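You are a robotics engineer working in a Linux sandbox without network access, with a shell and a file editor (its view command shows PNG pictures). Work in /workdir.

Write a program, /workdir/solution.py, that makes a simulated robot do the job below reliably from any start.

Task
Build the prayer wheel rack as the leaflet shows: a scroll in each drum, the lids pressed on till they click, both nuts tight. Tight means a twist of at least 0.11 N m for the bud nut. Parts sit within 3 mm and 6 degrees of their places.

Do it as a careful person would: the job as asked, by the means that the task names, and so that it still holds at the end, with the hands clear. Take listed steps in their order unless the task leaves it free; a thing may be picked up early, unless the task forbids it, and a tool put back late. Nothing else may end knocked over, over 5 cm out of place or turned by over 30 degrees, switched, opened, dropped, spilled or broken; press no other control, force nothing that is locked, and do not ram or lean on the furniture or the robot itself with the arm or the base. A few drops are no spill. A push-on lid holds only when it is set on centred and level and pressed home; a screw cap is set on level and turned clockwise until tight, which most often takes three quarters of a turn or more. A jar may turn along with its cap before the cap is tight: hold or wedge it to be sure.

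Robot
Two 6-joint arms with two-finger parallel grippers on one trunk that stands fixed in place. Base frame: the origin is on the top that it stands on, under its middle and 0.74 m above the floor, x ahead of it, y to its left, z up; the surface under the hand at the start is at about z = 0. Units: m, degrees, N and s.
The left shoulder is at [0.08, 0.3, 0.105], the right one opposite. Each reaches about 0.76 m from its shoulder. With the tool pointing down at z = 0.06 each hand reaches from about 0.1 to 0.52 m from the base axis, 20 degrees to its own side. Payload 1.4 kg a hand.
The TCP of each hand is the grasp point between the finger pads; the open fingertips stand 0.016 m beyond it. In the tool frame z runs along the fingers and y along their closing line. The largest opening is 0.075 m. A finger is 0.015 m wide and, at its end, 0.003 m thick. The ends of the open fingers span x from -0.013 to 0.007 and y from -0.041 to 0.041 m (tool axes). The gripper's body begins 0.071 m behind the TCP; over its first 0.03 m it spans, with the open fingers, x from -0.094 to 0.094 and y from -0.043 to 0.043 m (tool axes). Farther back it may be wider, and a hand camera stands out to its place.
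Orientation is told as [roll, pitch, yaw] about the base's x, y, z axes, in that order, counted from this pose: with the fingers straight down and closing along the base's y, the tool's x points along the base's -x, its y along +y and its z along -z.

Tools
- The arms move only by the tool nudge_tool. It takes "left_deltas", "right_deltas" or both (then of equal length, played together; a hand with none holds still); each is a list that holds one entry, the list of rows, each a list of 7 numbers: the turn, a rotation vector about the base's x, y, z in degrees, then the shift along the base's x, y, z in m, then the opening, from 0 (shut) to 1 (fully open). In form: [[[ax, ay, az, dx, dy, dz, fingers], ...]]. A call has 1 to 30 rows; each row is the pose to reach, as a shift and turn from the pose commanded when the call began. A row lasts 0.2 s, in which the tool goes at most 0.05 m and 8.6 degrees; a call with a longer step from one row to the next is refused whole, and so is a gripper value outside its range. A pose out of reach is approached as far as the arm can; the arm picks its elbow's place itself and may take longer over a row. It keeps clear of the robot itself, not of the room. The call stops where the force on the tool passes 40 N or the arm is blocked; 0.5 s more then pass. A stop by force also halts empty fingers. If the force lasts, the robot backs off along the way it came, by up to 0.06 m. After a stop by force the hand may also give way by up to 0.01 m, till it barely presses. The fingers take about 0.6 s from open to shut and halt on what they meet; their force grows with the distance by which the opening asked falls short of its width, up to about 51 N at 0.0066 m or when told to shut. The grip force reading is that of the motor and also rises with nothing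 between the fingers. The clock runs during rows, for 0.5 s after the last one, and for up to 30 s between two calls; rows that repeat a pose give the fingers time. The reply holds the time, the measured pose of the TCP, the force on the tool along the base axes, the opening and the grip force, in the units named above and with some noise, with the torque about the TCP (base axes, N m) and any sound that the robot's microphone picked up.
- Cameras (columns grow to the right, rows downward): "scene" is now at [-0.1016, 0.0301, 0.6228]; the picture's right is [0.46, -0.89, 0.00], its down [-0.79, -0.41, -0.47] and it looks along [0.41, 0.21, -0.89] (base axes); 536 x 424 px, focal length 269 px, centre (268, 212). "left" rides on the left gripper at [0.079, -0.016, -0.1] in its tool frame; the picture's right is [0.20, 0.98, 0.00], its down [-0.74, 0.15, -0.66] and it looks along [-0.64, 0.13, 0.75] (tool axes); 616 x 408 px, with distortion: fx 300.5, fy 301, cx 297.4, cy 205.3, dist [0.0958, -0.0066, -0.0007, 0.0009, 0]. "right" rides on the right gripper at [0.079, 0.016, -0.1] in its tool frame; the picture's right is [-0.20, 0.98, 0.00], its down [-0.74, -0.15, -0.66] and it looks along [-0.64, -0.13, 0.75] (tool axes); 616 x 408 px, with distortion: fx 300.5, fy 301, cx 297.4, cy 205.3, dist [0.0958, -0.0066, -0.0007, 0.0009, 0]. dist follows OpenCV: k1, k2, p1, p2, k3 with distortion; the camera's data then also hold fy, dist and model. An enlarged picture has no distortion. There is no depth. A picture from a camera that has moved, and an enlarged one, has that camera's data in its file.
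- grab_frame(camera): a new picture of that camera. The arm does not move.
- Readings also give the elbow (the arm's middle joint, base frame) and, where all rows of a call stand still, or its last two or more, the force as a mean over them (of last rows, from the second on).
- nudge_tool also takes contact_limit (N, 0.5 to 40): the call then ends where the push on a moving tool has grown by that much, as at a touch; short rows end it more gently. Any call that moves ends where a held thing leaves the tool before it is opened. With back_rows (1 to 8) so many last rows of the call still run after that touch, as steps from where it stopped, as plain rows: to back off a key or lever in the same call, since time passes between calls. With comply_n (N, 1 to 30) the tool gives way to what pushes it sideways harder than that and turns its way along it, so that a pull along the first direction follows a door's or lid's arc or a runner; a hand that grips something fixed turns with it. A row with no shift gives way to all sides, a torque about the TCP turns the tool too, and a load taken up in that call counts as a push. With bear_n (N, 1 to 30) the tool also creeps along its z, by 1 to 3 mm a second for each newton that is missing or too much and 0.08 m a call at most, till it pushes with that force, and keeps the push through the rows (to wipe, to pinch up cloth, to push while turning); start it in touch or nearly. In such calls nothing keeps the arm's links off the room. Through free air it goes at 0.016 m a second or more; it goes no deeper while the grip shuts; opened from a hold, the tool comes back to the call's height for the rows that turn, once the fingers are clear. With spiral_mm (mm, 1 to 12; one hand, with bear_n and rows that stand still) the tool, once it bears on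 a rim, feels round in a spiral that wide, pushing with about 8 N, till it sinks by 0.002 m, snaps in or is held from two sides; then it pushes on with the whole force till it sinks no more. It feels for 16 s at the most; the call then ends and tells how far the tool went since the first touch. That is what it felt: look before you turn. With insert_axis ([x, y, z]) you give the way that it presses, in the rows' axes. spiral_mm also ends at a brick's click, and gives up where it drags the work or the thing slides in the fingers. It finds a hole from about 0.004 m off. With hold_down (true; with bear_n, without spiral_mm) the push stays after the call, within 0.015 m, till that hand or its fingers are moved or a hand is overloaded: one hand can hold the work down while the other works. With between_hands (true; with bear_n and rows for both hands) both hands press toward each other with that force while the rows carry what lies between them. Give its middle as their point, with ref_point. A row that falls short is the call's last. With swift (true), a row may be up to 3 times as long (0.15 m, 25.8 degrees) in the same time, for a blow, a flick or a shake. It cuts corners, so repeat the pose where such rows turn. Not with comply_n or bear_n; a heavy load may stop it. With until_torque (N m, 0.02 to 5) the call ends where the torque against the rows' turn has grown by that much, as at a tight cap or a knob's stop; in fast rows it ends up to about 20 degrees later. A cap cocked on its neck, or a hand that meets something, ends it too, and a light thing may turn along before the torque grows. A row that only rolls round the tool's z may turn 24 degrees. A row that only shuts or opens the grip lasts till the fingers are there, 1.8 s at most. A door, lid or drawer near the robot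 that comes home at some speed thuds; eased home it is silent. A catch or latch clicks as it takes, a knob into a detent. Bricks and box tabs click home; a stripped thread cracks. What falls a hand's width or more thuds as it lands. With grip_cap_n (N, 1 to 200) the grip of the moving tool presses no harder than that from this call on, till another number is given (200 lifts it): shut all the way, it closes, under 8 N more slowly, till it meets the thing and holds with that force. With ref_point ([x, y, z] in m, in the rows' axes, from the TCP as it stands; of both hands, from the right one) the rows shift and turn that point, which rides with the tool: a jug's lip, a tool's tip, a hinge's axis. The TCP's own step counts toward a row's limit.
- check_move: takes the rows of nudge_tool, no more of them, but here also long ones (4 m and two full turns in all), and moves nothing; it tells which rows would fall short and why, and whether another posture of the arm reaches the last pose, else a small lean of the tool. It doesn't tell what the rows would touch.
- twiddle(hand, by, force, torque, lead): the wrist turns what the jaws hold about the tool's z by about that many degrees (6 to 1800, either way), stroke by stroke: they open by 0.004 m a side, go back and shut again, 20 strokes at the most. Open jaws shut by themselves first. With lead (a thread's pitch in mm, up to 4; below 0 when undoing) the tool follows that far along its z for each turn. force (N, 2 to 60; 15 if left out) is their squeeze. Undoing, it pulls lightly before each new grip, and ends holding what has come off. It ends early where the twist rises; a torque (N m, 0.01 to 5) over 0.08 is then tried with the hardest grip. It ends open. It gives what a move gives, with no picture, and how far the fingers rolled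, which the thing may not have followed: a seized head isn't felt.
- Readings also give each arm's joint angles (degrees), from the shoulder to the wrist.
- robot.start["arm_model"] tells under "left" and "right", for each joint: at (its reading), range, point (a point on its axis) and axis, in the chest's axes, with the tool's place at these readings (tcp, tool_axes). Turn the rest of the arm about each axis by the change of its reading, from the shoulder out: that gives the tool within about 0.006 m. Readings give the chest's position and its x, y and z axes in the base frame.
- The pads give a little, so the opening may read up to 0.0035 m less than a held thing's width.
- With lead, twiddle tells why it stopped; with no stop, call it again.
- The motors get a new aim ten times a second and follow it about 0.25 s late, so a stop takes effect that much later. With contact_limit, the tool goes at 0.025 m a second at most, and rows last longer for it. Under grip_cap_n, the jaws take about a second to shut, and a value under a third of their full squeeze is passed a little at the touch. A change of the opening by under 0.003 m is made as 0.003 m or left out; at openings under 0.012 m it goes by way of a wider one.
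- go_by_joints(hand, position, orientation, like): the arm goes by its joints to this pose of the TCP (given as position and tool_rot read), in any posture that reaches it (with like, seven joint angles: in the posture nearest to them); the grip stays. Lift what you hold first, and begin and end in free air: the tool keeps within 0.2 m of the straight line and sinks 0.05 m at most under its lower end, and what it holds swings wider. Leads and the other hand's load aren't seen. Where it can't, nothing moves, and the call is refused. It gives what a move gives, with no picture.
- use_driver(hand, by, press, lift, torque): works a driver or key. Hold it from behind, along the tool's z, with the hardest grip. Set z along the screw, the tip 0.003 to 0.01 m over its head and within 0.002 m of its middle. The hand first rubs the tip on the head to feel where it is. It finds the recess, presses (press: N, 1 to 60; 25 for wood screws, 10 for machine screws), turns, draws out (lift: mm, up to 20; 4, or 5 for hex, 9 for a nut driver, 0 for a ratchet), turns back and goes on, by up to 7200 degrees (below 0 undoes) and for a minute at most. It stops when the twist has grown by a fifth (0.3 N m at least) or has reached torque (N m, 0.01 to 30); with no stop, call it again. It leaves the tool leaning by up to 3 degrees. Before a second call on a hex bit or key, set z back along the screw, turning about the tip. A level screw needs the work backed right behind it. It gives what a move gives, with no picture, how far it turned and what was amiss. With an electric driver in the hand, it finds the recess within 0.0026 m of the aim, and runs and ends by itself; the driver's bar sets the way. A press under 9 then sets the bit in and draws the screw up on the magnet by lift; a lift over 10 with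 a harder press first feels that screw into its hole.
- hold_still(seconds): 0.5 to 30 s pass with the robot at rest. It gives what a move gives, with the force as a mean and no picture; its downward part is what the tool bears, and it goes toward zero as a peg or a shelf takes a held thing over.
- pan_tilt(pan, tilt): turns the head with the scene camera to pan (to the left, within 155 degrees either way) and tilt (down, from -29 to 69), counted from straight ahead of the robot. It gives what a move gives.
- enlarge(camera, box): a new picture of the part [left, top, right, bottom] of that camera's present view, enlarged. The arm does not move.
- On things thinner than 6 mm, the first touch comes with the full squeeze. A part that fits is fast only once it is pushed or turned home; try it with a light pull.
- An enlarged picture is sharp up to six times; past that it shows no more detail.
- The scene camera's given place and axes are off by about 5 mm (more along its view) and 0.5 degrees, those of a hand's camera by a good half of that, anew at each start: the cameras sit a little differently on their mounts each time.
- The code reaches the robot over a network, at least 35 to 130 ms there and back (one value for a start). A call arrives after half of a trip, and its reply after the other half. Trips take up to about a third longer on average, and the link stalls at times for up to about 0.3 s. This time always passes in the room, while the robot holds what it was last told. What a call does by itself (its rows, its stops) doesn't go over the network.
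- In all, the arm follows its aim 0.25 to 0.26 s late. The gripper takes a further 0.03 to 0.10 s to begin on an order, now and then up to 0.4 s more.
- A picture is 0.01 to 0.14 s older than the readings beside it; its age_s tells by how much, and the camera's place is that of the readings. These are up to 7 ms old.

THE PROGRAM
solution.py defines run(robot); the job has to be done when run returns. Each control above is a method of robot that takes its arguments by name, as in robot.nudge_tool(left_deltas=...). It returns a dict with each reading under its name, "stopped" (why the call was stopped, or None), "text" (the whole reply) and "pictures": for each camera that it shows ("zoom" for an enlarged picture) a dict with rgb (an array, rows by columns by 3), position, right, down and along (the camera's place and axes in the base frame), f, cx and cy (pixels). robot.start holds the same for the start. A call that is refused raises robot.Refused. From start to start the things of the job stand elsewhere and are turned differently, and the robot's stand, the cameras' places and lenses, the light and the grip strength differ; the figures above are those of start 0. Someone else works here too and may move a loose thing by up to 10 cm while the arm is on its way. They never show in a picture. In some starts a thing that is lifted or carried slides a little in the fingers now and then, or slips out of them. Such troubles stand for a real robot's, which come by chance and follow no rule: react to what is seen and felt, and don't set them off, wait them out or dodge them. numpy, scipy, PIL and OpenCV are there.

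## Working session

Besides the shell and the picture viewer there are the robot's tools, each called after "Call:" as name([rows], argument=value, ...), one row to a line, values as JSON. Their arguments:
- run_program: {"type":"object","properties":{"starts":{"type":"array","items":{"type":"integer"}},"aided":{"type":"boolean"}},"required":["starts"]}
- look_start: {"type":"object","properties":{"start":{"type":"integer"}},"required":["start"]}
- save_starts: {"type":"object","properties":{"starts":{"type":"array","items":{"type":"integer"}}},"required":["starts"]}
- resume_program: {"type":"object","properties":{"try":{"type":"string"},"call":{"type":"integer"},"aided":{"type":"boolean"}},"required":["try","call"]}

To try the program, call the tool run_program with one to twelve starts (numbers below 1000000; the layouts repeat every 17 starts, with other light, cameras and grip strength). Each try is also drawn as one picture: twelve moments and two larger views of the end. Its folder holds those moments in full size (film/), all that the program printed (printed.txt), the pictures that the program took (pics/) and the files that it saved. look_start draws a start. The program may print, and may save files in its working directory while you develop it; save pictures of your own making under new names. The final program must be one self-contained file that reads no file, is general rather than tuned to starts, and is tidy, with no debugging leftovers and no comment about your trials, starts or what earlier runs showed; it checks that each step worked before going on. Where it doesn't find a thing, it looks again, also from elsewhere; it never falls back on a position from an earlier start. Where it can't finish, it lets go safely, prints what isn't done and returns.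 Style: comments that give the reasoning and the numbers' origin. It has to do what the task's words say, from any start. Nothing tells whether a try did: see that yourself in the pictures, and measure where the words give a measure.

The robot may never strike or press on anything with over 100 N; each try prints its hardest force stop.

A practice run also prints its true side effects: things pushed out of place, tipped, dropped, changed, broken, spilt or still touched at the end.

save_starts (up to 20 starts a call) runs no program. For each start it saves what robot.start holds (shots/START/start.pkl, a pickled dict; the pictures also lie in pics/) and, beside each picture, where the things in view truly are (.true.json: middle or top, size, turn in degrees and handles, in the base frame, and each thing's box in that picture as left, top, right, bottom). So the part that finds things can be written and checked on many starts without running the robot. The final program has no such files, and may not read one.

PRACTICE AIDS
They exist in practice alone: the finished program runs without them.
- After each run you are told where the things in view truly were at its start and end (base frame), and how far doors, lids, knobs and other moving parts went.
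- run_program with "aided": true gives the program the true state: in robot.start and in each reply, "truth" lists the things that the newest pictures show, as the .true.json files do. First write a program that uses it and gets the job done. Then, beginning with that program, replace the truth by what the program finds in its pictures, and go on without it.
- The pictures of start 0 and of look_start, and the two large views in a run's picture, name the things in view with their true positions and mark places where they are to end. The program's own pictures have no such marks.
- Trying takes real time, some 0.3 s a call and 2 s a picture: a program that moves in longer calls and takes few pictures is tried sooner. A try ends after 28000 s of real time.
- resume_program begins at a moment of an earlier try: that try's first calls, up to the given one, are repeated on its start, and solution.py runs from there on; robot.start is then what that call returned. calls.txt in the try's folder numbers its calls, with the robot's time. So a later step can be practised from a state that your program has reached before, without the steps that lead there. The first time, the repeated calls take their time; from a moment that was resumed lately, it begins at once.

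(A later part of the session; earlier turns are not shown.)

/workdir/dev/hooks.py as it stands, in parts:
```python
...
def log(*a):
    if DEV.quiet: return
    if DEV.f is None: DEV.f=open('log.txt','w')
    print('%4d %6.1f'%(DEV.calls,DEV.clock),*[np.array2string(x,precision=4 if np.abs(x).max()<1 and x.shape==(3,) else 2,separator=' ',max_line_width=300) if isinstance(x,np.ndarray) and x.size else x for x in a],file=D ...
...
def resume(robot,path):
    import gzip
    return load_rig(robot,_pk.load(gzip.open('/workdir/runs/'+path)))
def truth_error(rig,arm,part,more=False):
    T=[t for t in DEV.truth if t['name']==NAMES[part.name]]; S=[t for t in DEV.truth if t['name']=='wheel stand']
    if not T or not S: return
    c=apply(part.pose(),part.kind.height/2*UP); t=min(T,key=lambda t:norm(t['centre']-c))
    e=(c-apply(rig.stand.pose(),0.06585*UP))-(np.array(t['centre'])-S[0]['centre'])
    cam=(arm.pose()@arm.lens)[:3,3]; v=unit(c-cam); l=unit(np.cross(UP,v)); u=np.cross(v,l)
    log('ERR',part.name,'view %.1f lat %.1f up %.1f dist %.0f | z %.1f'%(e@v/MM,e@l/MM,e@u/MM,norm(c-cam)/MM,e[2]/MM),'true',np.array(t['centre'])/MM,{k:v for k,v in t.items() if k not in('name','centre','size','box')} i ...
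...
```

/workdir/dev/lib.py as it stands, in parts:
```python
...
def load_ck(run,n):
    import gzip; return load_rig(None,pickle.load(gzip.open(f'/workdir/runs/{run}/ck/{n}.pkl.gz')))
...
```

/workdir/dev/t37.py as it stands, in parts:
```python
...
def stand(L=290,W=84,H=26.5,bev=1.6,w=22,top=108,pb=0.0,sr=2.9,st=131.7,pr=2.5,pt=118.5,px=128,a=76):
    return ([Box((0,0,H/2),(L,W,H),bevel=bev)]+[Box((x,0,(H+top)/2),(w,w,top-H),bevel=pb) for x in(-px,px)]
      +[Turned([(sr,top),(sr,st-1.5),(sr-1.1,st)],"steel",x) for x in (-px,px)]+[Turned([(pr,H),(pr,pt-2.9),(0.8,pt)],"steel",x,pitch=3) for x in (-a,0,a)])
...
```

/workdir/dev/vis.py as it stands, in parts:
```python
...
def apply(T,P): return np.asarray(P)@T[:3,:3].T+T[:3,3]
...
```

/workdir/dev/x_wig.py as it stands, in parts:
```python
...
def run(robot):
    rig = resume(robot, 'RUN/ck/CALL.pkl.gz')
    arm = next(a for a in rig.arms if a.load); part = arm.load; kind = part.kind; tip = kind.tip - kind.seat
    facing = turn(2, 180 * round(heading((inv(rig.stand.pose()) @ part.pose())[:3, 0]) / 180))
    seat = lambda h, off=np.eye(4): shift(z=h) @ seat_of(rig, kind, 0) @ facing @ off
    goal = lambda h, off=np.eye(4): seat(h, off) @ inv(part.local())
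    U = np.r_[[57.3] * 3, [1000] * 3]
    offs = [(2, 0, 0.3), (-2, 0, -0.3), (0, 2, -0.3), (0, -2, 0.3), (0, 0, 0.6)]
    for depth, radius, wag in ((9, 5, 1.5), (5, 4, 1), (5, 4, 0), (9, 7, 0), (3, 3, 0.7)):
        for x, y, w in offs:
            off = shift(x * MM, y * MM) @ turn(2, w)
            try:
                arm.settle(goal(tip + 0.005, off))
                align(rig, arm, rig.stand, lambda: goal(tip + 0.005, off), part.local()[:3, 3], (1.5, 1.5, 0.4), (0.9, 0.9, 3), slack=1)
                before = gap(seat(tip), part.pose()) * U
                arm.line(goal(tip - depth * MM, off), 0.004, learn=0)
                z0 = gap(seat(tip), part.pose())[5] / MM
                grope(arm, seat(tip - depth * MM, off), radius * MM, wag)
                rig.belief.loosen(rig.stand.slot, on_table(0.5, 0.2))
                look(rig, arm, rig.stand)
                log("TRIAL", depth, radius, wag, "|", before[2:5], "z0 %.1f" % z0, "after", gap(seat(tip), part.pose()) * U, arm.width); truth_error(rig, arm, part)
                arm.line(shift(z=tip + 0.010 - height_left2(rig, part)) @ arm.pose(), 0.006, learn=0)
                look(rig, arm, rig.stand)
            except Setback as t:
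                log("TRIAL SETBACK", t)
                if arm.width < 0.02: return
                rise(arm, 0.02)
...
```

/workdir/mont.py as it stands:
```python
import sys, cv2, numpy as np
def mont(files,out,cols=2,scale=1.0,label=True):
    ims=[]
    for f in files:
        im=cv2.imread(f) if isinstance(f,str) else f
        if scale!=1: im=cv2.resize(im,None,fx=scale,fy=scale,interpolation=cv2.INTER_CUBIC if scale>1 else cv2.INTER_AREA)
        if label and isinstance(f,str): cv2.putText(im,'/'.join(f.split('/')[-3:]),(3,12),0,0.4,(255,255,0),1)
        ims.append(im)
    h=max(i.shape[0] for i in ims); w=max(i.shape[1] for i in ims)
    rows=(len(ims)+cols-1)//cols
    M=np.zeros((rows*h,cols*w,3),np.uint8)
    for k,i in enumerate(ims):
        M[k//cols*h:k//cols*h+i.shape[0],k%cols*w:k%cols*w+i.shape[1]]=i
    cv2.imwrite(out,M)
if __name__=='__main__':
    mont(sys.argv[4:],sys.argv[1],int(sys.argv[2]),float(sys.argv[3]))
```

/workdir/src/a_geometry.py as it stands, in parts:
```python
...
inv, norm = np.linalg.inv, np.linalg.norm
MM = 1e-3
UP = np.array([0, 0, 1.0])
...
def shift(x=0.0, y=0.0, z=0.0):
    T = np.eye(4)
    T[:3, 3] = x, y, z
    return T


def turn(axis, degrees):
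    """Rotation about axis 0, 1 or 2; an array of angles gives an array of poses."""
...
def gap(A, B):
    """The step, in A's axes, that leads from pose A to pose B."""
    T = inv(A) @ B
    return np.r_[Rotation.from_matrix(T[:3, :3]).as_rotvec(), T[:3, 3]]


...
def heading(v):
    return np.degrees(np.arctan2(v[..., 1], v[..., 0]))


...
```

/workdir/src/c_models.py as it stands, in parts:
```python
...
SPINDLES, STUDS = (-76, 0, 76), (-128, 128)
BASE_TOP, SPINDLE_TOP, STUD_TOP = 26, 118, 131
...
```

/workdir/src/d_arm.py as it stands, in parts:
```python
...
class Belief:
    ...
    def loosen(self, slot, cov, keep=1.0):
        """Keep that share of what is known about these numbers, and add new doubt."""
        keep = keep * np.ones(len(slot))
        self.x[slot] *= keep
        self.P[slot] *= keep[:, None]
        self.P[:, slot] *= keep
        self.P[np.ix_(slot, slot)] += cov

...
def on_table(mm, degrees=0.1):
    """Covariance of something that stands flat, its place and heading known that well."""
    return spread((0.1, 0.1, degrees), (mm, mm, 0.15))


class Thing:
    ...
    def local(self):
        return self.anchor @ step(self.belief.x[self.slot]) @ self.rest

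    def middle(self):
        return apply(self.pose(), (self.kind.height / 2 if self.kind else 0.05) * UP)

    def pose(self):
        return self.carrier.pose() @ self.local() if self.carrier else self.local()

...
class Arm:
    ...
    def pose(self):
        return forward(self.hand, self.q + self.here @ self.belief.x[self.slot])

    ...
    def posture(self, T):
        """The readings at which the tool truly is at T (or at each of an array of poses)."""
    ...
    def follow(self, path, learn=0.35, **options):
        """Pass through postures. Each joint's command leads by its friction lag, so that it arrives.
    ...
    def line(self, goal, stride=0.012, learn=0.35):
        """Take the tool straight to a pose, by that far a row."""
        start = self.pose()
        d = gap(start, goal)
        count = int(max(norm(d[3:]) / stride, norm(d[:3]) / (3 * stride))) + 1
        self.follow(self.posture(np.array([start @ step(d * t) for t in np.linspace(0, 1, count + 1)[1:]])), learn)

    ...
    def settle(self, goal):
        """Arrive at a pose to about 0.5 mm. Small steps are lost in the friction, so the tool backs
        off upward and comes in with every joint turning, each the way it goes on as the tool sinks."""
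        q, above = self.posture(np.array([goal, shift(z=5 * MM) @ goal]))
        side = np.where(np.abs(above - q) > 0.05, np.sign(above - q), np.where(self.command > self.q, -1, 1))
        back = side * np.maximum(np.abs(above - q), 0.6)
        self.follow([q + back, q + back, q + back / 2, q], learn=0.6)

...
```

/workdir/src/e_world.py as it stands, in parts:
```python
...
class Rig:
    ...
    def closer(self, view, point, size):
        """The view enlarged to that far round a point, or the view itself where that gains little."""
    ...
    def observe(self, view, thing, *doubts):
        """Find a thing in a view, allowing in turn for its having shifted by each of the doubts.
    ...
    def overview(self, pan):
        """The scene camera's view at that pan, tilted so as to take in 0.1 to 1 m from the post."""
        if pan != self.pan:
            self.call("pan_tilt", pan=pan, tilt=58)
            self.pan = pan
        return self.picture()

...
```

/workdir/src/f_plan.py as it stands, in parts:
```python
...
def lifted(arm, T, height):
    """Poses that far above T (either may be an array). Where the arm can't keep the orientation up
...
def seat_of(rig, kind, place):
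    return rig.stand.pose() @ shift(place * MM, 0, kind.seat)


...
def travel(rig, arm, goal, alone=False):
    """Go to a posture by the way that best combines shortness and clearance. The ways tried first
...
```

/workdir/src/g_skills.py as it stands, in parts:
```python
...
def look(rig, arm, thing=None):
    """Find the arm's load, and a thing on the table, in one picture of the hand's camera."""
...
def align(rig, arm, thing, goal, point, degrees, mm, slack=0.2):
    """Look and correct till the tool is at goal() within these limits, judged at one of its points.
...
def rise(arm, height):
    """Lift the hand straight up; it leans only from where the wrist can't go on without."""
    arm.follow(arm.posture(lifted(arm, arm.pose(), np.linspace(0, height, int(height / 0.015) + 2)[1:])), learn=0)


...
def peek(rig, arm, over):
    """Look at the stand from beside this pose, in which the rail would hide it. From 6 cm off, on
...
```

```bash
cd /workdir; grep -E "TRIAL|ERR" runs/040_start219/log.txt | sed -E 's/ERR rail view.*true/   true/' | cut -c13-150 | paste - - | cut -c1-210
```

```text
TRIAL 9 5 1.5 | [0.27 1.47 0.16] z0 -4.3 after [ -0.42   0.2    0.76   0.32  -1.13 -11.8 ] 0.0297	   true [ 386. -193.  127.]  stand [0.386, -0.192, 0.066] -45.0
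TRIAL 9 5 1.5 | [-0.47 -2.   -0.31] z0 0.1 after [ 0.43  2.54  0.12 -1.07  0.48 -5.82] 0.0297	   true [ 387. -191.  133.]  stand [0.386, -0.192, 0.066] -45.0
TRIAL 9 5 1.5 | [-0.26  0.26  1.25] z0 -4.1 after [ 0.    3.53 -0.3   0.63  1.57 -9.27] 0.0297	   true [ 388. -191.  131.]  stand [0.386, -0.192, 0.066] -45.0
TRIAL 9 5 1.5 | [ 0.5  -0.65 -1.09] z0 -4.1 after [ 0.08 -1.29  0.54  0.27 -1.1  -8.11] 0.0297	   true [ 385. -192.  131.]  stand [0.386, -0.192, 0.066] -45.0
TRIAL 9 5 1.5 | [ 0.5908 -0.7452  0.1829] z0 -0.9 after [-0.38 -0.    0.97  0.39 -0.42 -8.15] 0.0297	   true [ 386. -191.  131.]  stand [0.386, -0.192, 0.066] -45.0
TRIAL 5 4 1 | [0.2  1.04 1.  ] z0 -1.2 after [ 0.16  0.56  0.32  1.64  0.39 -2.96] 0.0297	   true [ 387. -191.  137.]  stand [0.386, -0.192, 0.066] -45.0
TRIAL 5 4 1 | [-0.46 -1.99 -0.52] z0 -0.6 after [ 0.58 -0.37 -0.91 -0.2   1.11 -0.62] 0.0297	   true [ 386. -189.  139.]  stand [0.386, -0.192, 0.066] -45.0
TRIAL 5 4 1 | [-0.61 -0.32  2.25] z0 -2.2 after [-0.28  1.22 -0.28  0.68  1.54 -4.4 ] 0.0297	   true [ 387. -190.  135.]  stand [0.386, -0.192, 0.066] -45.0
TRIAL 5 4 1 | [ 0.18 -0.14 -2.35] z0 -1.8 after [-0.01 -0.63  0.64  0.49 -1.58 -3.65] 0.0297	   true [ 385. -192.  136.]  stand [0.386, -0.192, 0.066] -45.0
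TRIAL 5 4 1 | [ 0.8892 -0.6214  0.3266] z0 -1.0 after [-0.28 -0.29  0.93  0.26 -1.   -3.85] 0.0297	   true [ 385. -191.  136.]  stand [0.386, -0.192, 0.066] -45.0
TRIAL 5 4 0 | [0.39 1.97 2.12] z0 -2.6 after [-0.26  0.91  0.53  0.91 -0.73 -4.71] 0.0297	   true [ 386. -191.  135.]  stand [0.386, -0.192, 0.066] -45.0
TRIAL 5 4 0 | [-0.31 -2.28 -0.6 ] z0 -0.7 after [ 0.7  -0.24 -0.67  0.49  1.91 -0.95] 0.0297	   true [ 387. -189.  139.]  stand [0.386, -0.192, 0.066] -45.0
TRIAL 5 4 0 | [-0.4   0.42  2.14] z0 -1.5 after [ 0.34  0.63 -0.36  0.72  2.33 -2.97] 0.0297	   true [ 388. -189.  137.]  stand [0.386, -0.192, 0.066] -45.0
TRIAL 5 4 0 | [ 0.06  0.36 -2.32] z0 -0.9 after [ 0.02 -0.66  0.49  0.18 -1.49 -3.66] 0.0297	   true [ 385. -191.  136.]  stand [0.386, -0.192, 0.066] -45.0
TRIAL 5 4 0 | [ 0.7881 -0.2043 -0.5708] z0 -0.7 after [-0.12 -0.73  0.93  0.66 -0.65 -1.83] 0.0297	   true [ 386. -191.  138.]  stand [0.386, -0.192, 0.066] -45.0
TRIAL 9 7 0 | [0.8189 0.0176 0.7961] z0 -6.1 after [ 0.42  3.49  0.34  1.81 -0.64 -8.63] 0.0297	   true [ 387. -192.  131.]  stand [0.386, -0.192, 0.066] -45.0
TRIAL 9 7 0 | [-0.6797 -0.4561  0.0458] z0 -0.5 after [ 0.08  1.91 -0.06  1.63  1.2  -5.86] 0.0297	   true [ 387. -190.  134.]  stand [0.386, -0.192, 0.066] -45.0
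TRIAL 9 7 0 | [-0.03  0.07  2.33] z0 -0.9 after [-0.07  2.54 -0.47  1.69  1.26 -6.95] 0.0297	   true [ 388. -190.  133.]  stand [0.386, -0.192, 0.066] -45.0
TRIAL 9 7 0 | [ 0.12 -0.45 -1.74] z0 -0.4 after [ 0.05  0.18  0.57  2.16 -1.7  -6.87] 0.0297	   true [ 386. -192.  132.]  stand [0.386, -0.192, 0.066] -45.0
TRIAL 9 7 0 | [ 0.8816 -0.3381  0.0453] z0 -0.3 after [-0.12  1.91  0.44  2.97 -0.36 -5.81] 0.0297	   true [ 387. -191.  134.]  stand [0.386, -0.192, 0.066] -45.0
TRIAL 3 3 0.7 | [0.04 2.8  0.02] z0 -0.9 after [ 0.21 -0.64  0.83  1.15 -0.62  0.25] 0.0297	   true [ 385. -189.  140.]  stand [0.386, -0.192, 0.066] -45.0
TRIAL 3 3 0.7 | [-0.3  -1.9   0.42] z0 -0.1 after [ 0.21 -0.59 -0.16 -0.92 -0.96 -0.18] 0.0297	   true [ 383. -188.  139.]  stand [0.386, -0.192, 0.066] -45.0
TRIAL 3 3 0.7 | [-0.15 -0.51  2.02] z0 -0.6 after [ 0.06 -0.57 -0.33  0.99  1.94 -0.32] 0.0297	   true [ 387. -187.  139.]  stand [0.386, -0.192, 0.066] -45.0
TRIAL 3 3 0.7 | [ 0.29 -0.02 -1.02] z0 0.5 after [ 0.23 -0.22  0.3   0.11 -3.6   0.35] 0.0297	   true [ 383. -191.  140.]  stand [0.386, -0.192, 0.066] -45.0
TRIAL 3 3 0.7 | [ 0.59  1.34 -0.62] z0 -0.6 after [ 0.35 -0.6   0.59  0.76 -1.64  0.63] 0.0297	   true [ 382. -190.  140.]  stand [0.386, -0.192, 0.066] -45.0
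```

```bash
cd /workdir && cat > dev/t120.py <<'EOF'
exec(open('/workdir/dev/lib.py').read())
import glob
for run,ns in (('039_start219',(837,884)),('039_start211',None),('039_start205',None)):
    alln=sorted(int(p.split('/')[-1].split('.')[0]) for p in glob.glob(f'/workdir/runs/{run}/ck/*'))
    for n in ns or [k for k in alln if k>802][:2]:
        rig=load_ck(run,n)
        for t in rig.things:
            if t.name=='rail' and t.carrier is rig.stand:
                L=t.local(); print(run,n,L[:3,3]*1000,'x axis',L[:3,0]*57.3,'y',L[:3,1]*57.3)
EOF
OMP_NUM_THREADS=1 python dev/t120.py
python - <<'EOF'
s=open('/workdir/dev/x_wig.py').read()
s=s.replace("((9, 5, 1.5), (5, 4, 1), (5, 4, 0), (9, 7, 0), (3, 3, 0.7))","((9, 5, 3), (7, 5, 3), (9, 4, 4.5), (9, 6, 2.3))")
open('/workdir/dev/x_wig.py','w').write(s)
EOF
./res 039_start219 786 x_wig.py
```

```text
039_start219 837 [  0.059  -0.899 118.477] x axis [-57.072   0.167  -5.103] y [ -0.237 -57.294   0.782]
039_start219 884 [ -0.103  -1.59  117.874] x axis [57.05  -0.086  5.344] y [ 0.19  57.289 -1.105]
039_start211 869 [ -0.042   0.201 119.156] x axis [-57.074  -0.37   -5.074] y [  0.257 -57.285   1.285]
039_start211 940 [  0.027   0.236 119.047] x axis [-57.078  -0.374  -5.02 ] y [  0.261 -57.284   1.309]
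039_start205 833 [  0.584  -1.418 117.76 ] x axis [57.107  0.22  -4.696] y [-0.35  57.277 -1.575]
2623 lines
```

Call:
resume_program(try="039_start219", call=786, aided=true)

```text
start 219: the program ran to its end; ended at 1159 s after 259 calls; force stops 0; side effects: pw rail is still touched; picture: runs/041_start219/film.png
truly, at the start (base frame, m): wheel stand middle [0.386, -0.192, 0.066], turned -45.0 degrees; bearing bush middle [0.193, -0.055, 0.005], turned 122.0 degrees; wheel drum middle [0.121, 0.048, 0.024], turned -47.0 degrees; paper scroll middle [0.005, 0.161, 0.019], turned 179.0 degrees; bearing bush middle [0.323, 0.079, 0.005], turned 7.0 degrees; wheel drum middle [0.079, -0.059, 0.024], turned 157.0 degrees; paper scroll middle [0.355, -0.483, 0.019], turned -104.0 degrees; bearing bush middle [0.176, -0.128, 0.005], turned -146.0 degrees; wheel drum middle [0.659, -0.18, 0.024], turned -155.0 degrees; paper scroll middle [0.627, -0.549, 0.019], turned -25.0 degrees; top rail middle [0.28, -0.303, 0.008], turned -18.0 degrees; drum lid middle [0.242, -0.019, 0.013], turned -51.0 degrees; drum lid middle [0.403, -0.039, 0.013], turned 99.0 degrees; drum lid middle [0.536, -0.389, 0.013], turned 148.0 degrees; bud nut middle [0.313, 0.02, 0.014], turned -55.0 degrees; bud nut middle [0.567, -0.316, 0.014], turned -97.0 degrees
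truly, at the end (base frame, m): wheel stand middle [0.386, -0.192, 0.066], turned -45.0 degrees; wheel drum middle [0.386, -0.192, 0.059], turned -108.0 degrees; wheel drum middle [0.44, -0.246, 0.059], turned 76.0 degrees; wheel drum middle [0.333, -0.138, 0.059], turned -140.0 degrees; top rail middle [0.385, -0.186, 0.145], turned -46.0 degrees; drum lid middle [0.333, -0.138, 0.09], turned -72.0 degrees; drum lid middle [0.386, -0.192, 0.09], turned 114.0 degrees; drum lid middle [0.44, -0.246, 0.09], turned 176.0 degrees; bud nut middle [0.272, 0.062, 0.014], turned -55.0 degrees; bud nut middle [0.567, -0.316, 0.014], turned -97.0 degrees; leaflet middle [0.549, 0.08, 0.133], turned -52.0 degrees; lid middle [0.194, 0.421, 0.065], turned -45.0 degrees
```

```bash
cd /workdir; grep -E "TRIAL|ERR" runs/041_start219/log.txt | sed -E 's/ERR rail view.*true/   true/; s/stand .*\]//' | cut -c13-150 | paste - - | cut -c1-210
```

```text
TRIAL 9 5 3 | [0.2  1.88 0.91] z0 -4.4 after [-0.32  0.14  0.98  0.38 -0.64 -8.67] 0.0297	   true [ 387. -192.  130.]   -45.0
TRIAL 9 5 3 | [-0.5  -1.25 -1.19] z0 0.5 after [-0.23  2.8   0.23 -1.26 -0.8  -8.4 ] 0.0297	   true [ 386. -192.  130.]   -45.0
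TRIAL 9 5 3 | [-0.5  -0.04  2.28] z0 -3.8 after [-0.46  3.48  0.07 -0.62  0.97 -7.71] 0.0297	   true [ 388. -191.  131.]   -45.0
TRIAL 9 5 3 | [ 0.52 -0.47 -2.11] z0 0.1 after [-0.27  0.03  0.91 -0.38 -0.95 -7.99] 0.0297	   true [ 386. -192.  131.]   -45.0
TRIAL 9 5 3 | [0.8149 0.1474 0.2448] z0 -8.7 after [-0.25  0.05  0.75  0.07 -0.18 -8.84] 0.0297	   true [ 387. -192.  130.]   -45.0
TRIAL 7 5 3 | [0.4679 0.6604 0.2903] z0 -6.0 after [-0.01  0.31  0.6   0.59 -0.55 -7.2 ] 0.0297	   true [ 387. -192.  131.]   -45.0
TRIAL 7 5 3 | [-0.46 -1.99  0.13] z0 0.5 after [-0.02  2.09  0.33 -0.89 -0.51 -5.54] 0.0297	   true [ 386. -192.  133.]   -45.0
TRIAL 7 5 3 | [-0.17  0.32  1.83] z0 -3.6 after [-0.22  2.67 -0.34  0.58  1.94 -6.21] 0.0297	   true [ 389. -190.  133.]   -45.0
TRIAL 7 5 3 | [ 0.4  -0.55 -1.79] z0 -1.0 after [-0.03 -0.73  0.45  0.3  -1.5  -6.83] 0.0297	   true [ 386. -192.  132.]   -45.0
TRIAL 7 5 3 | [ 0.6369 -0.1482  0.3189] z0 -3.5 after [-0.47 -0.19  0.9   0.13 -0.76 -6.84] 0.0297	   true [ 386. -191.  132.]   -45.0
TRIAL 9 4 4.5 | [0.71 1.24 0.08] z0 -8.8 after [-0.52  0.23  0.47  1.12 -1.18 -9.44] 0.0297	   true [ 386. -192.  130.]   -45.0
TRIAL 9 4 4.5 | [-0.81 -1.44 -0.62] z0 0.0 after [-0.    3.59 -0.12 -0.31 -0.01 -7.92] 0.0297	   true [ 387. -191.  131.]   -45.0
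TRIAL 9 4 4.5 | [-0.16  0.03  1.58] z0 -4.5 after [-0.45  3.69 -0.11  0.78  1.38 -8.22] 0.0297	   true [ 388. -190.  130.]   -45.0
TRIAL 9 4 4.5 | [ 0.5  -0.36 -2.11] z0 -4.9 after [-0.17  0.07  0.62  0.99 -1.94 -9.24] 0.0297	   true [ 385. -192.  130.]   -45.0
TRIAL 9 4 4.5 | [ 0.7425  0.0012 -0.5086] z0 -3.8 after [-1.19  2.03  1.22  2.43 -1.86 -8.3 ] 0.0297	   true [ 386. -191.  131.]   -45.0
TRIAL 9 6 2.3 | [0.41 2.07 0.45] z0 -3.6 after [ 0.19  1.55  0.48  3.46 -1.68 -5.02] 0.0297	   true [ 386. -191.  134.]   -45.0
TRIAL 9 6 2.3 | [-0.37 -1.15  0.2 ] z0 -0.7 after [ 1.52 -0.49  0.47 -3.48  3.81 -0.29] 0.0297	   true [ 383. -182.  139.]   -45.0
TRIAL 9 6 2.3 | [-0.12 -0.78  2.61] z0 -0.2 after [ 0.3  -0.42  0.38  0.71  2.01 -0.37] 0.0297	   true [ 385. -186.  139.]   -45.0
TRIAL 9 6 2.3 | [ 0.12  0.16 -1.82] z0 -0.8 after [ 1.04 -0.48  0.96  0.95 -1.46 -0.42] 0.0297	   true [ 382. -189.  139.]   -45.0
TRIAL 9 6 2.3 | [ 0.59  0.7  -1.17] z0 -0.8 after [ 0.68 -0.56  1.28  1.09  1.53 -0.07] 0.0297	   true [ 384. -187.  139.]   -45.0
```

```bash
cd /workdir && ls runs/039_start219/fits | grep -E "^07[789]" | tr '\n' ' '; ./sg 039_start219 772 789 "fit|align" | cut -c1-170; grep -E "^ *(77[2-9]|78[0-9]) .*fit" runs/039_start219/log.txt | cut -c1-170
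```

```text
0772.jpg 0772_rail_377.pkl 0776.jpg 0776_rail_378.pkl 0776_stand_379.pkl 0780.jpg 0780_rail_380.pkl 0780_stand_381.pkl 0783.jpg 0783_rail_382.pkl 0783_stand_383.pkl 0786.jpg 0786_rail_384.pkl 0786_stand_385.pkl 0789.jpg 0789_rail_386.pkl 0789_stand_387.pkl 0792.jpg 0792_rail_388.pkl 0792_stand_389.pkl 0795.jpg 0795_rail_390.pkl 0795_stand_391.pkl 0798.jpg 0798_rail_392.pkl 0798_stand_393.pkl  772 873.5 fit rail right OK share 0.80 n 102 maha 0.8 d [-0.36 -0.14 0.21 0.61 -0.19 0.18] sd [0.291 0.0939 0.2695] f 300 swell -0.31
 772 873.5 put_on rail 0 facing 1 drop 0.0 cost 1.15
 776 876.7 fit rail right OK share 0.80 n 102 maha 0.1 d [0.04 0. 0.02 -0.02 0.06 0.01] sd [0.2272 0.082 0.2108] f 300 swell -0.18
 776 876.7 fit stand right OK share 0.78 n 114 maha 1.4 d [0.23 -0.01 0.42 -0.84 0.34 -1.75] sd [0.9961 0.2756 0.8137] f 300 swell -0.33
 780 879.8 fit rail right OK share 0.80 n 102 maha 0.2 d [-0.12 -0.02 0. 0.04 -0.08 -0.02] sd [0.2035 0.0804 0.1894] f 300 swell -0.30
 780 879.8 fit stand right OK share 0.73 n 28 maha 1.3 d [0. -0.1 -0.39 0.06 0.27 -0.68] sd [1.53 0.42 1.43] f 300 swell -0.07
 783 882.4 fit rail right OK share 0.80 n 102 maha 0.2 d [-0.14 -0.03 0.01 0.06 -0.04 -0.03] sd [0.1928 0.0786 0.18 ] f 300 swell -0.31
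 783 882.4 fit stand right OK share 0.74 n 30 maha 0.8 d [-0.12 0.08 -0.16 -0.7 -0.57 0.56] sd [1.61 0.37 1.45] f 300 swell 0.02
 783 882.4 align stand 0 off 1.00 [0.28 -0.03 -0.01 0.63 0.6 -0.6 ]
 786 885.0 fit rail right OK share 0.80 n 102 maha 0.0 d [-0.05 0.01 0. 0.01 -0.01 -0.02] sd [0.1875 0.0775 0.1753] f 300 swell -0.29
 786 885.0 fit stand right OK share 0.75 n 31 maha 0.1 d [0.02 -0.03 0.01 0.18 0.13 -0.11] sd [1.65 0.35 1.45] f 300 swell -0.02
 786 885.0 align stand 1 off 0.43 [0.15 0.11 -0.01 -0.36 -0.04 0.15]
 786 885.0 ERR rail view -0.5 lat -1.8 up 0.3 dist 139 | z 0.5 true [388. -191. 143.]
 789 887.5 fit rail right OK share 0.78 n 105 maha 17.9 d [-0.08 1.3 -0. -0.14 -0.04 -0.1 ] sd [0.1796 0.0746 0.1686] f 300 swell -0.27
 789 887.5 fit stand right OK share 0.76 n 32 maha 0.3 d [0.02 -0.09 -0.03 0.53 -0.04 -0.3 ] sd [1.78 0.35 1.5 ] f 300 swell -0.03
 789 887.5 threaded rail 0 0 [0.43 1.22 0.11 -1.09 -0.02 -2.9 ]
 789 887.5 ERR rail view 0.1 lat -0.7 up -0.3 dist 139 | z -0.3 true [386. -191. 136.]
 772  873.5 fit rail right OK share 0.80 n 102 maha 0.8 d [-0.36 -0.14  0.21  0.61 -0.19  0.18] sd [0.291  0.0939 0.2695] f 300 swell -0.31
 776  876.7 fit rail right OK share 0.80 n 102 maha 0.1 d [ 0.04  0.    0.02 -0.02  0.06  0.01] sd [0.2272 0.082  0.2108] f 300 swell -0.18
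 776  876.7 fit stand right OK share 0.78 n 114 maha 1.4 d [ 0.23 -0.01  0.42 -0.84  0.34 -1.75] sd [0.9961 0.2756 0.8137] f 300 swell -0.33
 780  879.8 fit rail right OK share 0.80 n 102 maha 0.2 d [-0.12 -0.02  0.    0.04 -0.08 -0.02] sd [0.2035 0.0804 0.1894] f 300 swell -0.30
 780  879.8 fit stand right OK share 0.73 n 28 maha 1.3 d [ 0.   -0.1  -0.39  0.06  0.27 -0.68] sd [1.53 0.42 1.43] f 300 swell -0.07
 783  882.4 fit rail right OK share 0.80 n 102 maha 0.2 d [-0.14 -0.03  0.01  0.06 -0.04 -0.03] sd [0.1928 0.0786 0.18  ] f 300 swell -0.31
 783  882.4 fit stand right OK share 0.74 n 30 maha 0.8 d [-0.12  0.08 -0.16 -0.7  -0.57  0.56] sd [1.61 0.37 1.45] f 300 swell 0.02
 786  885.0 fit rail right OK share 0.80 n 102 maha 0.0 d [-0.05  0.01  0.    0.01 -0.01 -0.02] sd [0.1875 0.0775 0.1753] f 300 swell -0.29
 786  885.0 fit stand right OK share 0.75 n 31 maha 0.1 d [ 0.02 -0.03  0.01  0.18  0.13 -0.11] sd [1.65 0.35 1.45] f 300 swell -0.02
 789  887.5 fit rail right OK share 0.78 n 105 maha 17.9 d [-0.08  1.3  -0.   -0.14 -0.04 -0.1 ] sd [0.1796 0.0746 0.1686] f 300 swell -0.27
 789  887.5 fit stand right OK share 0.76 n 32 maha 0.3 d [ 0.02 -0.09 -0.03  0.53 -0.04 -0.3 ] sd [1.78 0.35 1.5 ] f 300 swell -0.03
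```

```bash
cd /workdir && python - <<'EOF'
import cv2,numpy as np
ims=[cv2.imread(f'runs/039_start219/fits/{n}.jpg') for n in ('0776','0786')]
cv2.imwrite('dev/o.png',np.hstack(ims))
EOF
```

```text
(no output)
```

View /workdir/dev/o.png

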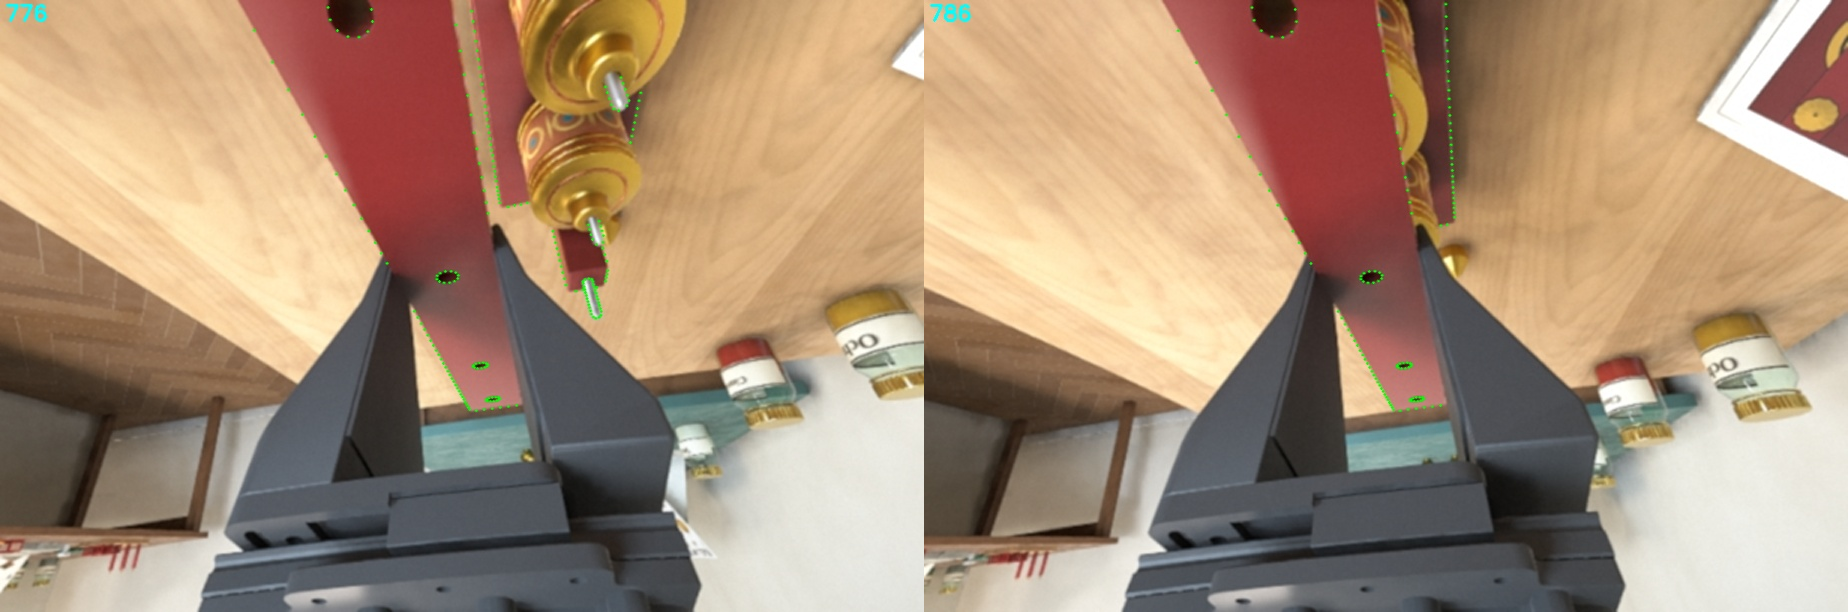

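```bash
cd /workdir && cat > dev/x_wig.py <<'EOF'
def ends_of(rig, part):
    return apply(inv(rig.stand.pose()) @ part.pose(), np.array([[s * MM, 0, 0] for s in STUDS]))[:, 2] / MM - STUD_TOP

def grope(rig, arm, target, radius, swing, rows):
    part = arm.load
    ends = ends_of(rig, part)
    t = np.linspace(0, 1, rows + 1)[1:]
    if np.ptp(ends) > 4:
        pivot = shift(STUDS[ends.argmin()] * MM)
        base = shift(*((part.pose() @ pivot) - (target @ pivot))[:2, 3]) @ target
        poses = base @ pivot @ turn(2, swing * np.interp(t, (0, 0.25, 0.75, 1), (0, 1, -1, 0))) @ inv(pivot)
        how = "sweep"
    else:
        r = radius * np.interp(t, (0, 0.1, 0.9, 1), (0, 0.5, 1, 0))
        poses = np.array([target @ shift(s * np.cos(a), s * np.sin(a)) for s, a in zip(r, 4 * np.pi * t)])
        how = "circle"
    arm.follow(arm.posture(poses @ inv(part.local())), learn=0)
    return how

def run(robot):
    rig = resume(robot, 'RUN/ck/CALL.pkl.gz')
    arm = next(a for a in rig.arms if a.load); part = arm.load; kind = part.kind; tip = kind.tip - kind.seat
    facing = turn(2, 180 * round(heading((inv(rig.stand.pose()) @ part.pose())[:3, 0]) / 180))
    seat = lambda h, off=np.eye(4): shift(z=h) @ seat_of(rig, kind, 0) @ facing @ off
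    goal = lambda h, off=np.eye(4): seat(h, off) @ inv(part.local())
    U = np.r_[[57.3] * 3, [1000] * 3]
    def oversee():
        saved = rig.belief.x.copy(), rig.belief.P.copy()
        b = gap(seat(tip), part.pose()) * U
        view = rig.closer(rig.overview(int(np.clip(round(heading(rig.stand.middle() + [0.1, 0, 0]) / 60), -1, 1)) * 60), rig.stand.middle() + 0.03 * UP, 0.14)
        a = rig.observe(view, rig.stand), rig.observe(view, part)
        log("SCENE", a, b, "->", gap(seat(tip), part.pose()) * U)
        rig.belief.x, rig.belief.P = saved
    offs = [(0, 0, 0), (-2, 0, -0.3), (0, 2, -0.3), (2, 0, 1.5), (0, -2.5, -0.3)]
    for depth, radius, swing, rows in ((7, 5, 2.5, 28), (9, 6, 3.5, 56), (7, 6, 2.5, 56)):
        for x, y, w in offs:
            off = shift(x * MM, y * MM) @ turn(2, w)
            try:
                arm.settle(goal(tip + 0.005, off))
                align(rig, arm, rig.stand, lambda: goal(tip + 0.005, off), part.local()[:3, 3], (1.5, 1.5, 0.4), (0.9, 0.9, 3), slack=1)
                if x == 0 and y >= 0: oversee()
                before = gap(seat(tip), part.pose()) * U
                arm.line(goal(tip - depth * MM, off), 0.004, learn=0)
                story = []
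                for k in range(4):
                    look(rig, arm)
                    e = ends_of(rig, part); story.append("(%.1f %.1f)" % tuple(e))
                    if e.max() < -3.5 or k == 3: break
                    story.append(grope(rig, arm, seat(tip - depth * MM, off), radius * MM, swing, rows))
                log("TRIAL", depth, radius, swing, rows, "|", before[2:5], *story, "after", (gap(seat(tip), part.pose()) * U)[2:5]); truth_error(rig, arm, part)
                if x == 0 and y == 0: oversee()
                arm.line(shift(z=tip + 0.012 - height_left2(rig, part)) @ arm.pose(), 0.006, learn=0)
                rig.belief.loosen(rig.stand.slot, on_table(0.5, 0.2))
                peek(rig, arm, goal(tip + 0.008))
                travel(rig, arm, arm.posture(lifted(arm, goal(tip + 0.008), 0.008)))
            except Setback as t:
                log("TRIAL SETBACK", t)
                if arm.width < 0.02: return
                rise(arm, 0.02)
def height_left2(rig, part): return (part.pose() - seat_of(rig, part.kind, 0))[2, 3]
EOF
./res 039_start219 786 x_wig.py
```

```text
2648 lines
```

Call:
resume_program(try="039_start219", call=786, aided=true)

```text
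start 219: the program ran to its end; ended at 1237 s after 354 calls; force stops 0; side effects: pw rail is still touched; picture: runs/042_start219/film.png
truly, at the start (base frame, m): wheel stand middle [0.386, -0.192, 0.066], turned -45.0 degrees; bearing bush middle [0.193, -0.055, 0.005], turned 122.0 degrees; wheel drum middle [0.121, 0.048, 0.024], turned -47.0 degrees; paper scroll middle [0.005, 0.161, 0.019], turned 179.0 degrees; bearing bush middle [0.323, 0.079, 0.005], turned 7.0 degrees; wheel drum middle [0.079, -0.059, 0.024], turned 157.0 degrees; paper scroll middle [0.355, -0.483, 0.019], turned -104.0 degrees; bearing bush middle [0.176, -0.128, 0.005], turned -146.0 degrees; wheel drum middle [0.659, -0.18, 0.024], turned -155.0 degrees; paper scroll middle [0.627, -0.549, 0.019], turned -25.0 degrees; top rail middle [0.28, -0.303, 0.008], turned -18.0 degrees; drum lid middle [0.242, -0.019, 0.013], turned -51.0 degrees; drum lid middle [0.403, -0.039, 0.013], turned 99.0 degrees; drum lid middle [0.536, -0.389, 0.013], turned 148.0 degrees; bud nut middle [0.313, 0.02, 0.014], turned -55.0 degrees; bud nut middle [0.567, -0.316, 0.014], turned -97.0 degrees
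truly, at the end (base frame, m): wheel stand middle [0.386, -0.192, 0.066], turned -45.0 degrees; wheel drum middle [0.386, -0.192, 0.059], turned -108.0 degrees; wheel drum middle [0.44, -0.246, 0.059], turned 76.0 degrees; wheel drum middle [0.333, -0.138, 0.059], turned -140.0 degrees; top rail middle [0.384, -0.191, 0.156], turned -45.0 degrees; drum lid middle [0.333, -0.138, 0.09], turned -72.0 degrees; drum lid middle [0.386, -0.192, 0.09], turned 114.0 degrees; drum lid middle [0.44, -0.246, 0.09], turned 176.0 degrees; bud nut middle [0.272, 0.062, 0.014], turned -55.0 degrees; bud nut middle [0.567, -0.316, 0.014], turned -97.0 degrees; leaflet middle [0.549, 0.08, 0.133], turned -52.0 degrees; lid middle [0.194, 0.421, 0.065], turned -45.0 degrees; beeswax tin middle [0.194, 0.421, 0.035], turned -45.0 degrees
```

```bash
cd /workdir; grep -E "TRIAL|SCENE|fit .* scene" runs/042_start219/log.txt | cut -c1-230
```

```text
 792  889.1 fit stand scene OK share 0.54 n 118 maha 7.2 d [-0.27 -0.19  0.06  0.21 -3.7   0.34] sd [0.5405 0.3133 0.7252] f 1035 swell -0.23
 792  889.1 fit rail scene OK share 0.69 n 111 maha 17.2 d [ 0.42  0.17 -0.48  1.41 -0.81 -2.4 ] sd [1.   0.45 1.11] f 1035 swell -0.17
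 792  889.1 SCENE (True, True) [ 0.07 -0.24  0.01  0.22  0.62  4.24] -> [ 0.59 -0.2  -0.37  1.22 -0.31  2.6 ]
 798  897.6 TRIAL 7 5 2.5 28 | [0.0119 0.196  0.5759] (-0.8 -2.3) circle (-6.5 -7.9) after [ 0.3  -1.53 -0.31]
 800  897.6 fit stand scene OK share 0.56 n 112 maha 6.8 d [-0.26 -0.13  0.03  0.13 -3.67  0.23] sd [0.5589 0.3126 0.7599] f 1035 swell -0.28
 800  897.6 fit rail scene OK share 0.69 n 116 maha 5.4 d [-0.09  0.16 -0.48  1.16 -1.64 -1.11] sd [1.15 0.52 1.21] f 1035 swell -0.17
 800  897.6 SCENE (True, True) [-0.13  0.3   0.3  -1.53 -0.31 -7.21] -> [-0.23  0.42 -0.14 -0.68 -2.44 -8.33]
 821  916.3 TRIAL 7 5 2.5 28 | [-0.52 -3.13  0.72] (-0.2 1.3) circle (-6.8 -8.1) after [-0.07 -2.21  1.28]
 838  926.0 fit stand scene OK share 0.53 n 120 maha 6.9 d [-0.28 -0.1  -0.01  0.23 -4.17  0.19] sd [0.5696 0.3088 0.7649] f 1035 swell -0.29
 838  926.0 fit rail scene OK share 0.70 n 117 maha 19.2 d [ 0.63 -0.16 -0.1   2.14 -1.65 -2.95] sd [0.98 0.44 1.09] f 1035 swell -0.11
 838  926.0 SCENE (True, True) [ 0.28 -0.15 -0.71  0.83  2.24  5.39] -> [ 0.8  -0.31 -0.77  2.91  0.79  2.41]
 844  935.5 TRIAL 7 5 2.5 28 | [-0.71  0.83  2.24] (1.1 -10.8) sweep (-7.7 -14.2) after [-0.3752  0.5668  0.0584]
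 871  966.8 TRIAL 7 5 2.5 28 | [1.49 1.25 0.68] (-0.1 0.3) circle (-0.3 -0.1) circle (-0.1 -0.3) circle (0.3 0.8) after [1.48 3.04 3.31]
 892  984.5 TRIAL 7 5 2.5 28 | [-0.46  1.12 -2.7 ] (-0.2 0.5) circle (-4.7 -7.2) after [-0.0528 -0.4255  0.0693]
 909  994.0 fit stand scene OK share 0.51 n 117 maha 7.5 d [-0.34 -0.07 -0.02  0.41 -4.7   0.23] sd [0.6193 0.3218 0.8429] f 1042 swell -0.20
 909  994.0 fit rail scene OK share 0.68 n 99 maha 18.5 d [ 0.71 -0.1  -0.13  1.77 -1.68 -2.67] sd [1.05 0.44 1.14] f 1042 swell -0.20
 909  994.0 SCENE (True, True) [-0.07  0.07  0.02 -0.53  0.19  3.77] -> [ 0.48  0.02 -0.06  1.05 -1.34  1.44]
 912  996.4 TRIAL 9 6 3.5 56 | [ 0.021  -0.5291  0.1912] (-9.3 -9.3) after [-0.0767 -0.0562  0.5131]
 914  996.4 fit stand scene OK share 0.54 n 108 maha 8.2 d [-0.26 -0.13 -0.06  0.47 -4.87  0.35] sd [0.6466 0.3365 0.8874] f 1042 swell -0.14
 914  996.4 fit rail scene OK share 0.66 n 101 maha 5.5 d [-0.13  0.12 -0.11  0.88 -2.31 -2.02] sd [1.1  0.49 1.19] f 1042 swell -0.19
 914  996.4 SCENE (True, True) [-0.06 -0.01 -0.08 -0.06  0.51 -9.29] -> [ -0.23   0.13  -0.15   0.45  -2.42 -11.21]
 932 1008.5 TRIAL 9 6 3.5 56 | [-0.6837 -0.8307  0.5656] (-10.2 -7.9) after [-0.186  -0.9365  0.396 ]
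 946 1016.1 fit stand scene OK share 0.51 n 119 maha 7.4 d [-0.37 -0.07  0.08  0.68 -4.73  0.36] sd [0.6267 0.3231 0.8523] f 1042 swell -0.21
 946 1016.1 fit rail scene OK share 0.66 n 107 maha 18.5 d [ 0.66 -0.09 -0.16  1.65 -1.67 -2.67] sd [1.02 0.44 1.11] f 1042 swell -0.18
 946 1016.1 SCENE (True, True) [-0.07  0.08 -0.47 -0.15  1.52  5.47] -> [ 0.41  0.02 -0.59  1.45  0.07  2.94]
 949 1018.6 TRIAL 9 6 3.5 56 | [-0.47 -0.15  1.52] (-9.4 -9.9) after [-0.207  -0.5816  0.7852]
 982 1069.1 TRIAL 9 6 3.5 56 | [1.39 1.24 0.64] (-0.9 0.5) circle (-1.2 0.2) circle (-1.0 0.8) circle (-0.8 1.6) after [1.37 7.36 3.1 ]
1005 1093.2 TRIAL 9 6 3.5 56 | [-0.57  1.51 -2.65] (-0.9 0.5) circle (-3.6 -12.1) after [-0.0501 -0.0395  0.2135]
1022 1103.5 fit stand scene OK share 0.53 n 117 maha 7.9 d [-0.37 -0.04 -0.    0.53 -5.07  0.28] sd [0.6551 0.3316 0.8891] f 1042 swell -0.17
1022 1103.5 fit rail scene BAD share 0.36 n 72 maha 1.6 d [-0.12 -0.05 -0.13 -0.93  0.41  0.37] sd [1.07 0.5  1.24] f 1042 swell -0.03
1022 1103.5 SCENE (True, False) [-0.29  0.15 -0.37  0.46 -0.02  3.34] -> [-0.22  0.17 -0.35  0.3  -0.43  3.43]
1025 1105.7 TRIAL 7 6 2.5 56 | [-0.3701  0.4584 -0.0233] (-7.7 -6.7) after [-0.0405 -0.0016 -0.0198]
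1027 1105.7 fit stand scene OK share 0.55 n 107 maha 7.9 d [-0.3  -0.11 -0.05  0.6  -5.03  0.37] sd [0.6808 0.346  0.9391] f 1042 swell -0.12
1027 1105.7 fit rail scene BAD share 0.41 n 63 maha 0.9 d [ 0.13  0.01 -0.13 -0.38  0.93  0.42] sd [1.12 0.55 1.36] f 1042 swell -0.02
1027 1105.7 SCENE (True, False) [-0.03 -0.23 -0.04 -0.   -0.02 -7.21] -> [ 0.05 -0.23 -0.01 -0.29 -0.88 -7.24]
1050 1130.7 TRIAL 7 6 2.5 56 | [-0.44 -2.08 -0.32] (-0.5 1.2) circle (-5.7 -6.0) after [-0.3747 -0.0682  0.6489]
1067 1140.3 fit stand scene OK share 0.52 n 117 maha 7.4 d [-0.35  0.    0.04  0.52 -4.98  0.32] sd [0.6654 0.3388 0.9076] f 1042 swell -0.16
1067 1140.3 fit rail scene BAD share 0.39 n 70 maha 3.6 d [-0.2   0.01 -0.17 -1.09  0.75  0.82] sd [1.07 0.5  1.25] f 1042 swell -0.07
1067 1140.3 SCENE (True, False) [ 0.11  0.04 -0.54  0.27  1.8   3.36] -> [ 0.2   0.06 -0.53  0.15  1.42  3.45]
1075 1156.0 TRIAL 7 6 2.5 56 | [-0.54  0.27  1.8 ] (-0.6 -9.1) sweep (-7.1 -12.2) after [-0.45  1.93  0.03]
1108 1206.4 TRIAL 7 6 2.5 56 | [1.41 1.94 0.3 ] (-0.6 0.4) circle (-0.8 0.6) circle (-6.7 1.3) sweep (-11.8 -5.5) after [3.21 3.55 8.42]
1131 1231.4 TRIAL 7 6 2.5 56 | [-0.38 -0.34 -1.51] (-0.5 0.5) circle (-5.0 -5.3) after [-0.19  1.96  0.61]
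```

```bash
cd /workdir && grep -E "fit rail|SETBACK" runs/039_start211/log.txt | awk '$1>=797' | cut -c1-150 | head -24
```

```text
 797  850.8 fit rail left BAD share 0.30 n 110 maha 0.3 d [ 0.1   0.09 -0.03  0.03 -0.03 -0.01] sd [0.1956 0.0987 0.1726] f 300 swell -0.35
 797  850.8 fit rail left OK share 0.77 n 110 maha 0.4 d [ 0.25  3.64  0.   -0.86  0.03  0.24] sd [0.2851 0.0938 0.2198] f 300 swell 0.27
 801  855.6 fit rail left BAD share 0.33 n 125 maha 2.6 d [-0.13 -0.19 -0.16 -1.43  0.7  -0.21] sd [0.488  0.1502 0.4317] f 300 swell 0.08
 801  855.6 fit rail left OK share 0.76 n 142 maha 9.0 d [ 1.23  5.29 -0.19  0.63  0.01 13.15] sd [0.3073 0.1091 0.1956] f 300 swell -0.64
 801  855.6 SETBACK the rail sticks above its seat 
 873  917.4 fit rail right BAD share 0.39 n 111 maha 16.7 d [ -0.53  -0.85  -0.18   2.16   1.26 -10.65] sd [0.9889 0.2089 0.9008] f 300 swell -1.16
 873  917.4 fit rail right BAD share 0.39 n 111 maha 16.6 d [ -0.56  -0.83  -0.19   2.08   1.25 -10.71] sd [1.03 0.21 0.93] f 300 swell -1.16
 873  917.4 fit rail right BAD share 0.36 n 149 maha 9.1 d [ -0.41   0.33   0.22 -62.83   1.05 -10.86] sd [0.9868 0.2198 0.7287] f 300 swell -0.88
 873  917.4 SETBACK the rail isn't seen where it was 
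 944  979.5 fit rail right BAD share 0.40 n 116 maha 2.9 d [-0.1  -0.39 -0.6   2.13  2.05 -2.88] sd [0.9232 0.2091 0.987 ] f 300 swell -1.13
 944  979.5 fit rail right BAD share 0.37 n 114 maha 15.2 d [-0.5  -0.98 -0.17  2.38  1.37 -9.89] sd [0.92 0.21 1.02] f 300 swell -1.13
 944  979.5 fit rail right BAD share 0.37 n 153 maha 8.6 d [ -0.37  -0.68  -0.16 -65.39   1.71 -11.87] sd [0.9541 0.2087 0.8196] f 300 swell -0.97
 944  979.5 SETBACK the rail isn't seen where it was 
1013 1035.6 fit rail left BAD share 0.34 n 111 maha 3.7 d [-0.23 -0.11 -0.13 -0.12 -0.46 -4.67] sd [1.68 0.22 0.8 ] f 300 swell -0.08
1013 1035.6 fit rail left BAD share 0.37 n 106 maha 4.5 d [-0.37  0.23  1.22  1.63 -2.53 -4.62] sd [2.01 0.29 0.92] f 300 swell -0.07
1013 1035.6 fit rail left BAD share 0.40 n 107 maha 4.3 d [-0.35  0.25  1.21  2.86 -2.4  -4.99] sd [2.15 0.3  0.97] f 300 swell -0.10
1013 1035.6 SETBACK the rail isn't seen where it was 
1079 1087.0 fit rail left BAD share 0.37 n 116 maha 5.8 d [ 0.49 -0.76  0.14  3.05 -0.52 -2.87] sd [1.18 0.17 1.29] f 300 swell -0.50
1079 1087.0 fit rail left OK share 0.54 n 114 maha 9.6 d [ 0.13 -0.07  0.38  2.42 -0.31 -7.19] sd [1.06 0.18 1.19] f 300 swell -0.45
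1079 1087.0 fit rail left BAD share 0.36 n 118 maha 6.2 d [ 0.25 -0.29  0.34  9.51 -0.54 -4.75] sd [1.22 0.18 1.31] f 300 swell -0.46
1079 1087.0 SETBACK the rail isn't seen where it was 
1144 1138.4 fit rail right OK share 0.43 n 116 maha 18.8 d [ -0.64  -1.46  -0.83   3.68   1.29 -11.6 ] sd [1.41 0.21 0.51] f 300 swell -0.24
1144 1138.4 fit rail right OK share 0.42 n 114 maha 18.2 d [ -0.56  -1.42  -0.94   2.92   1.35 -11.9 ] sd [1.64 0.22 0.59] f 300 swell -0.10
1144 1138.4 fit rail right BAD share 0.32 n 147 maha 11.5 d [ -0.32  -1.08  -0.74 -55.24   2.18 -13.44] sd [1.73 0.26 0.53] f 300 swell -0.13
```

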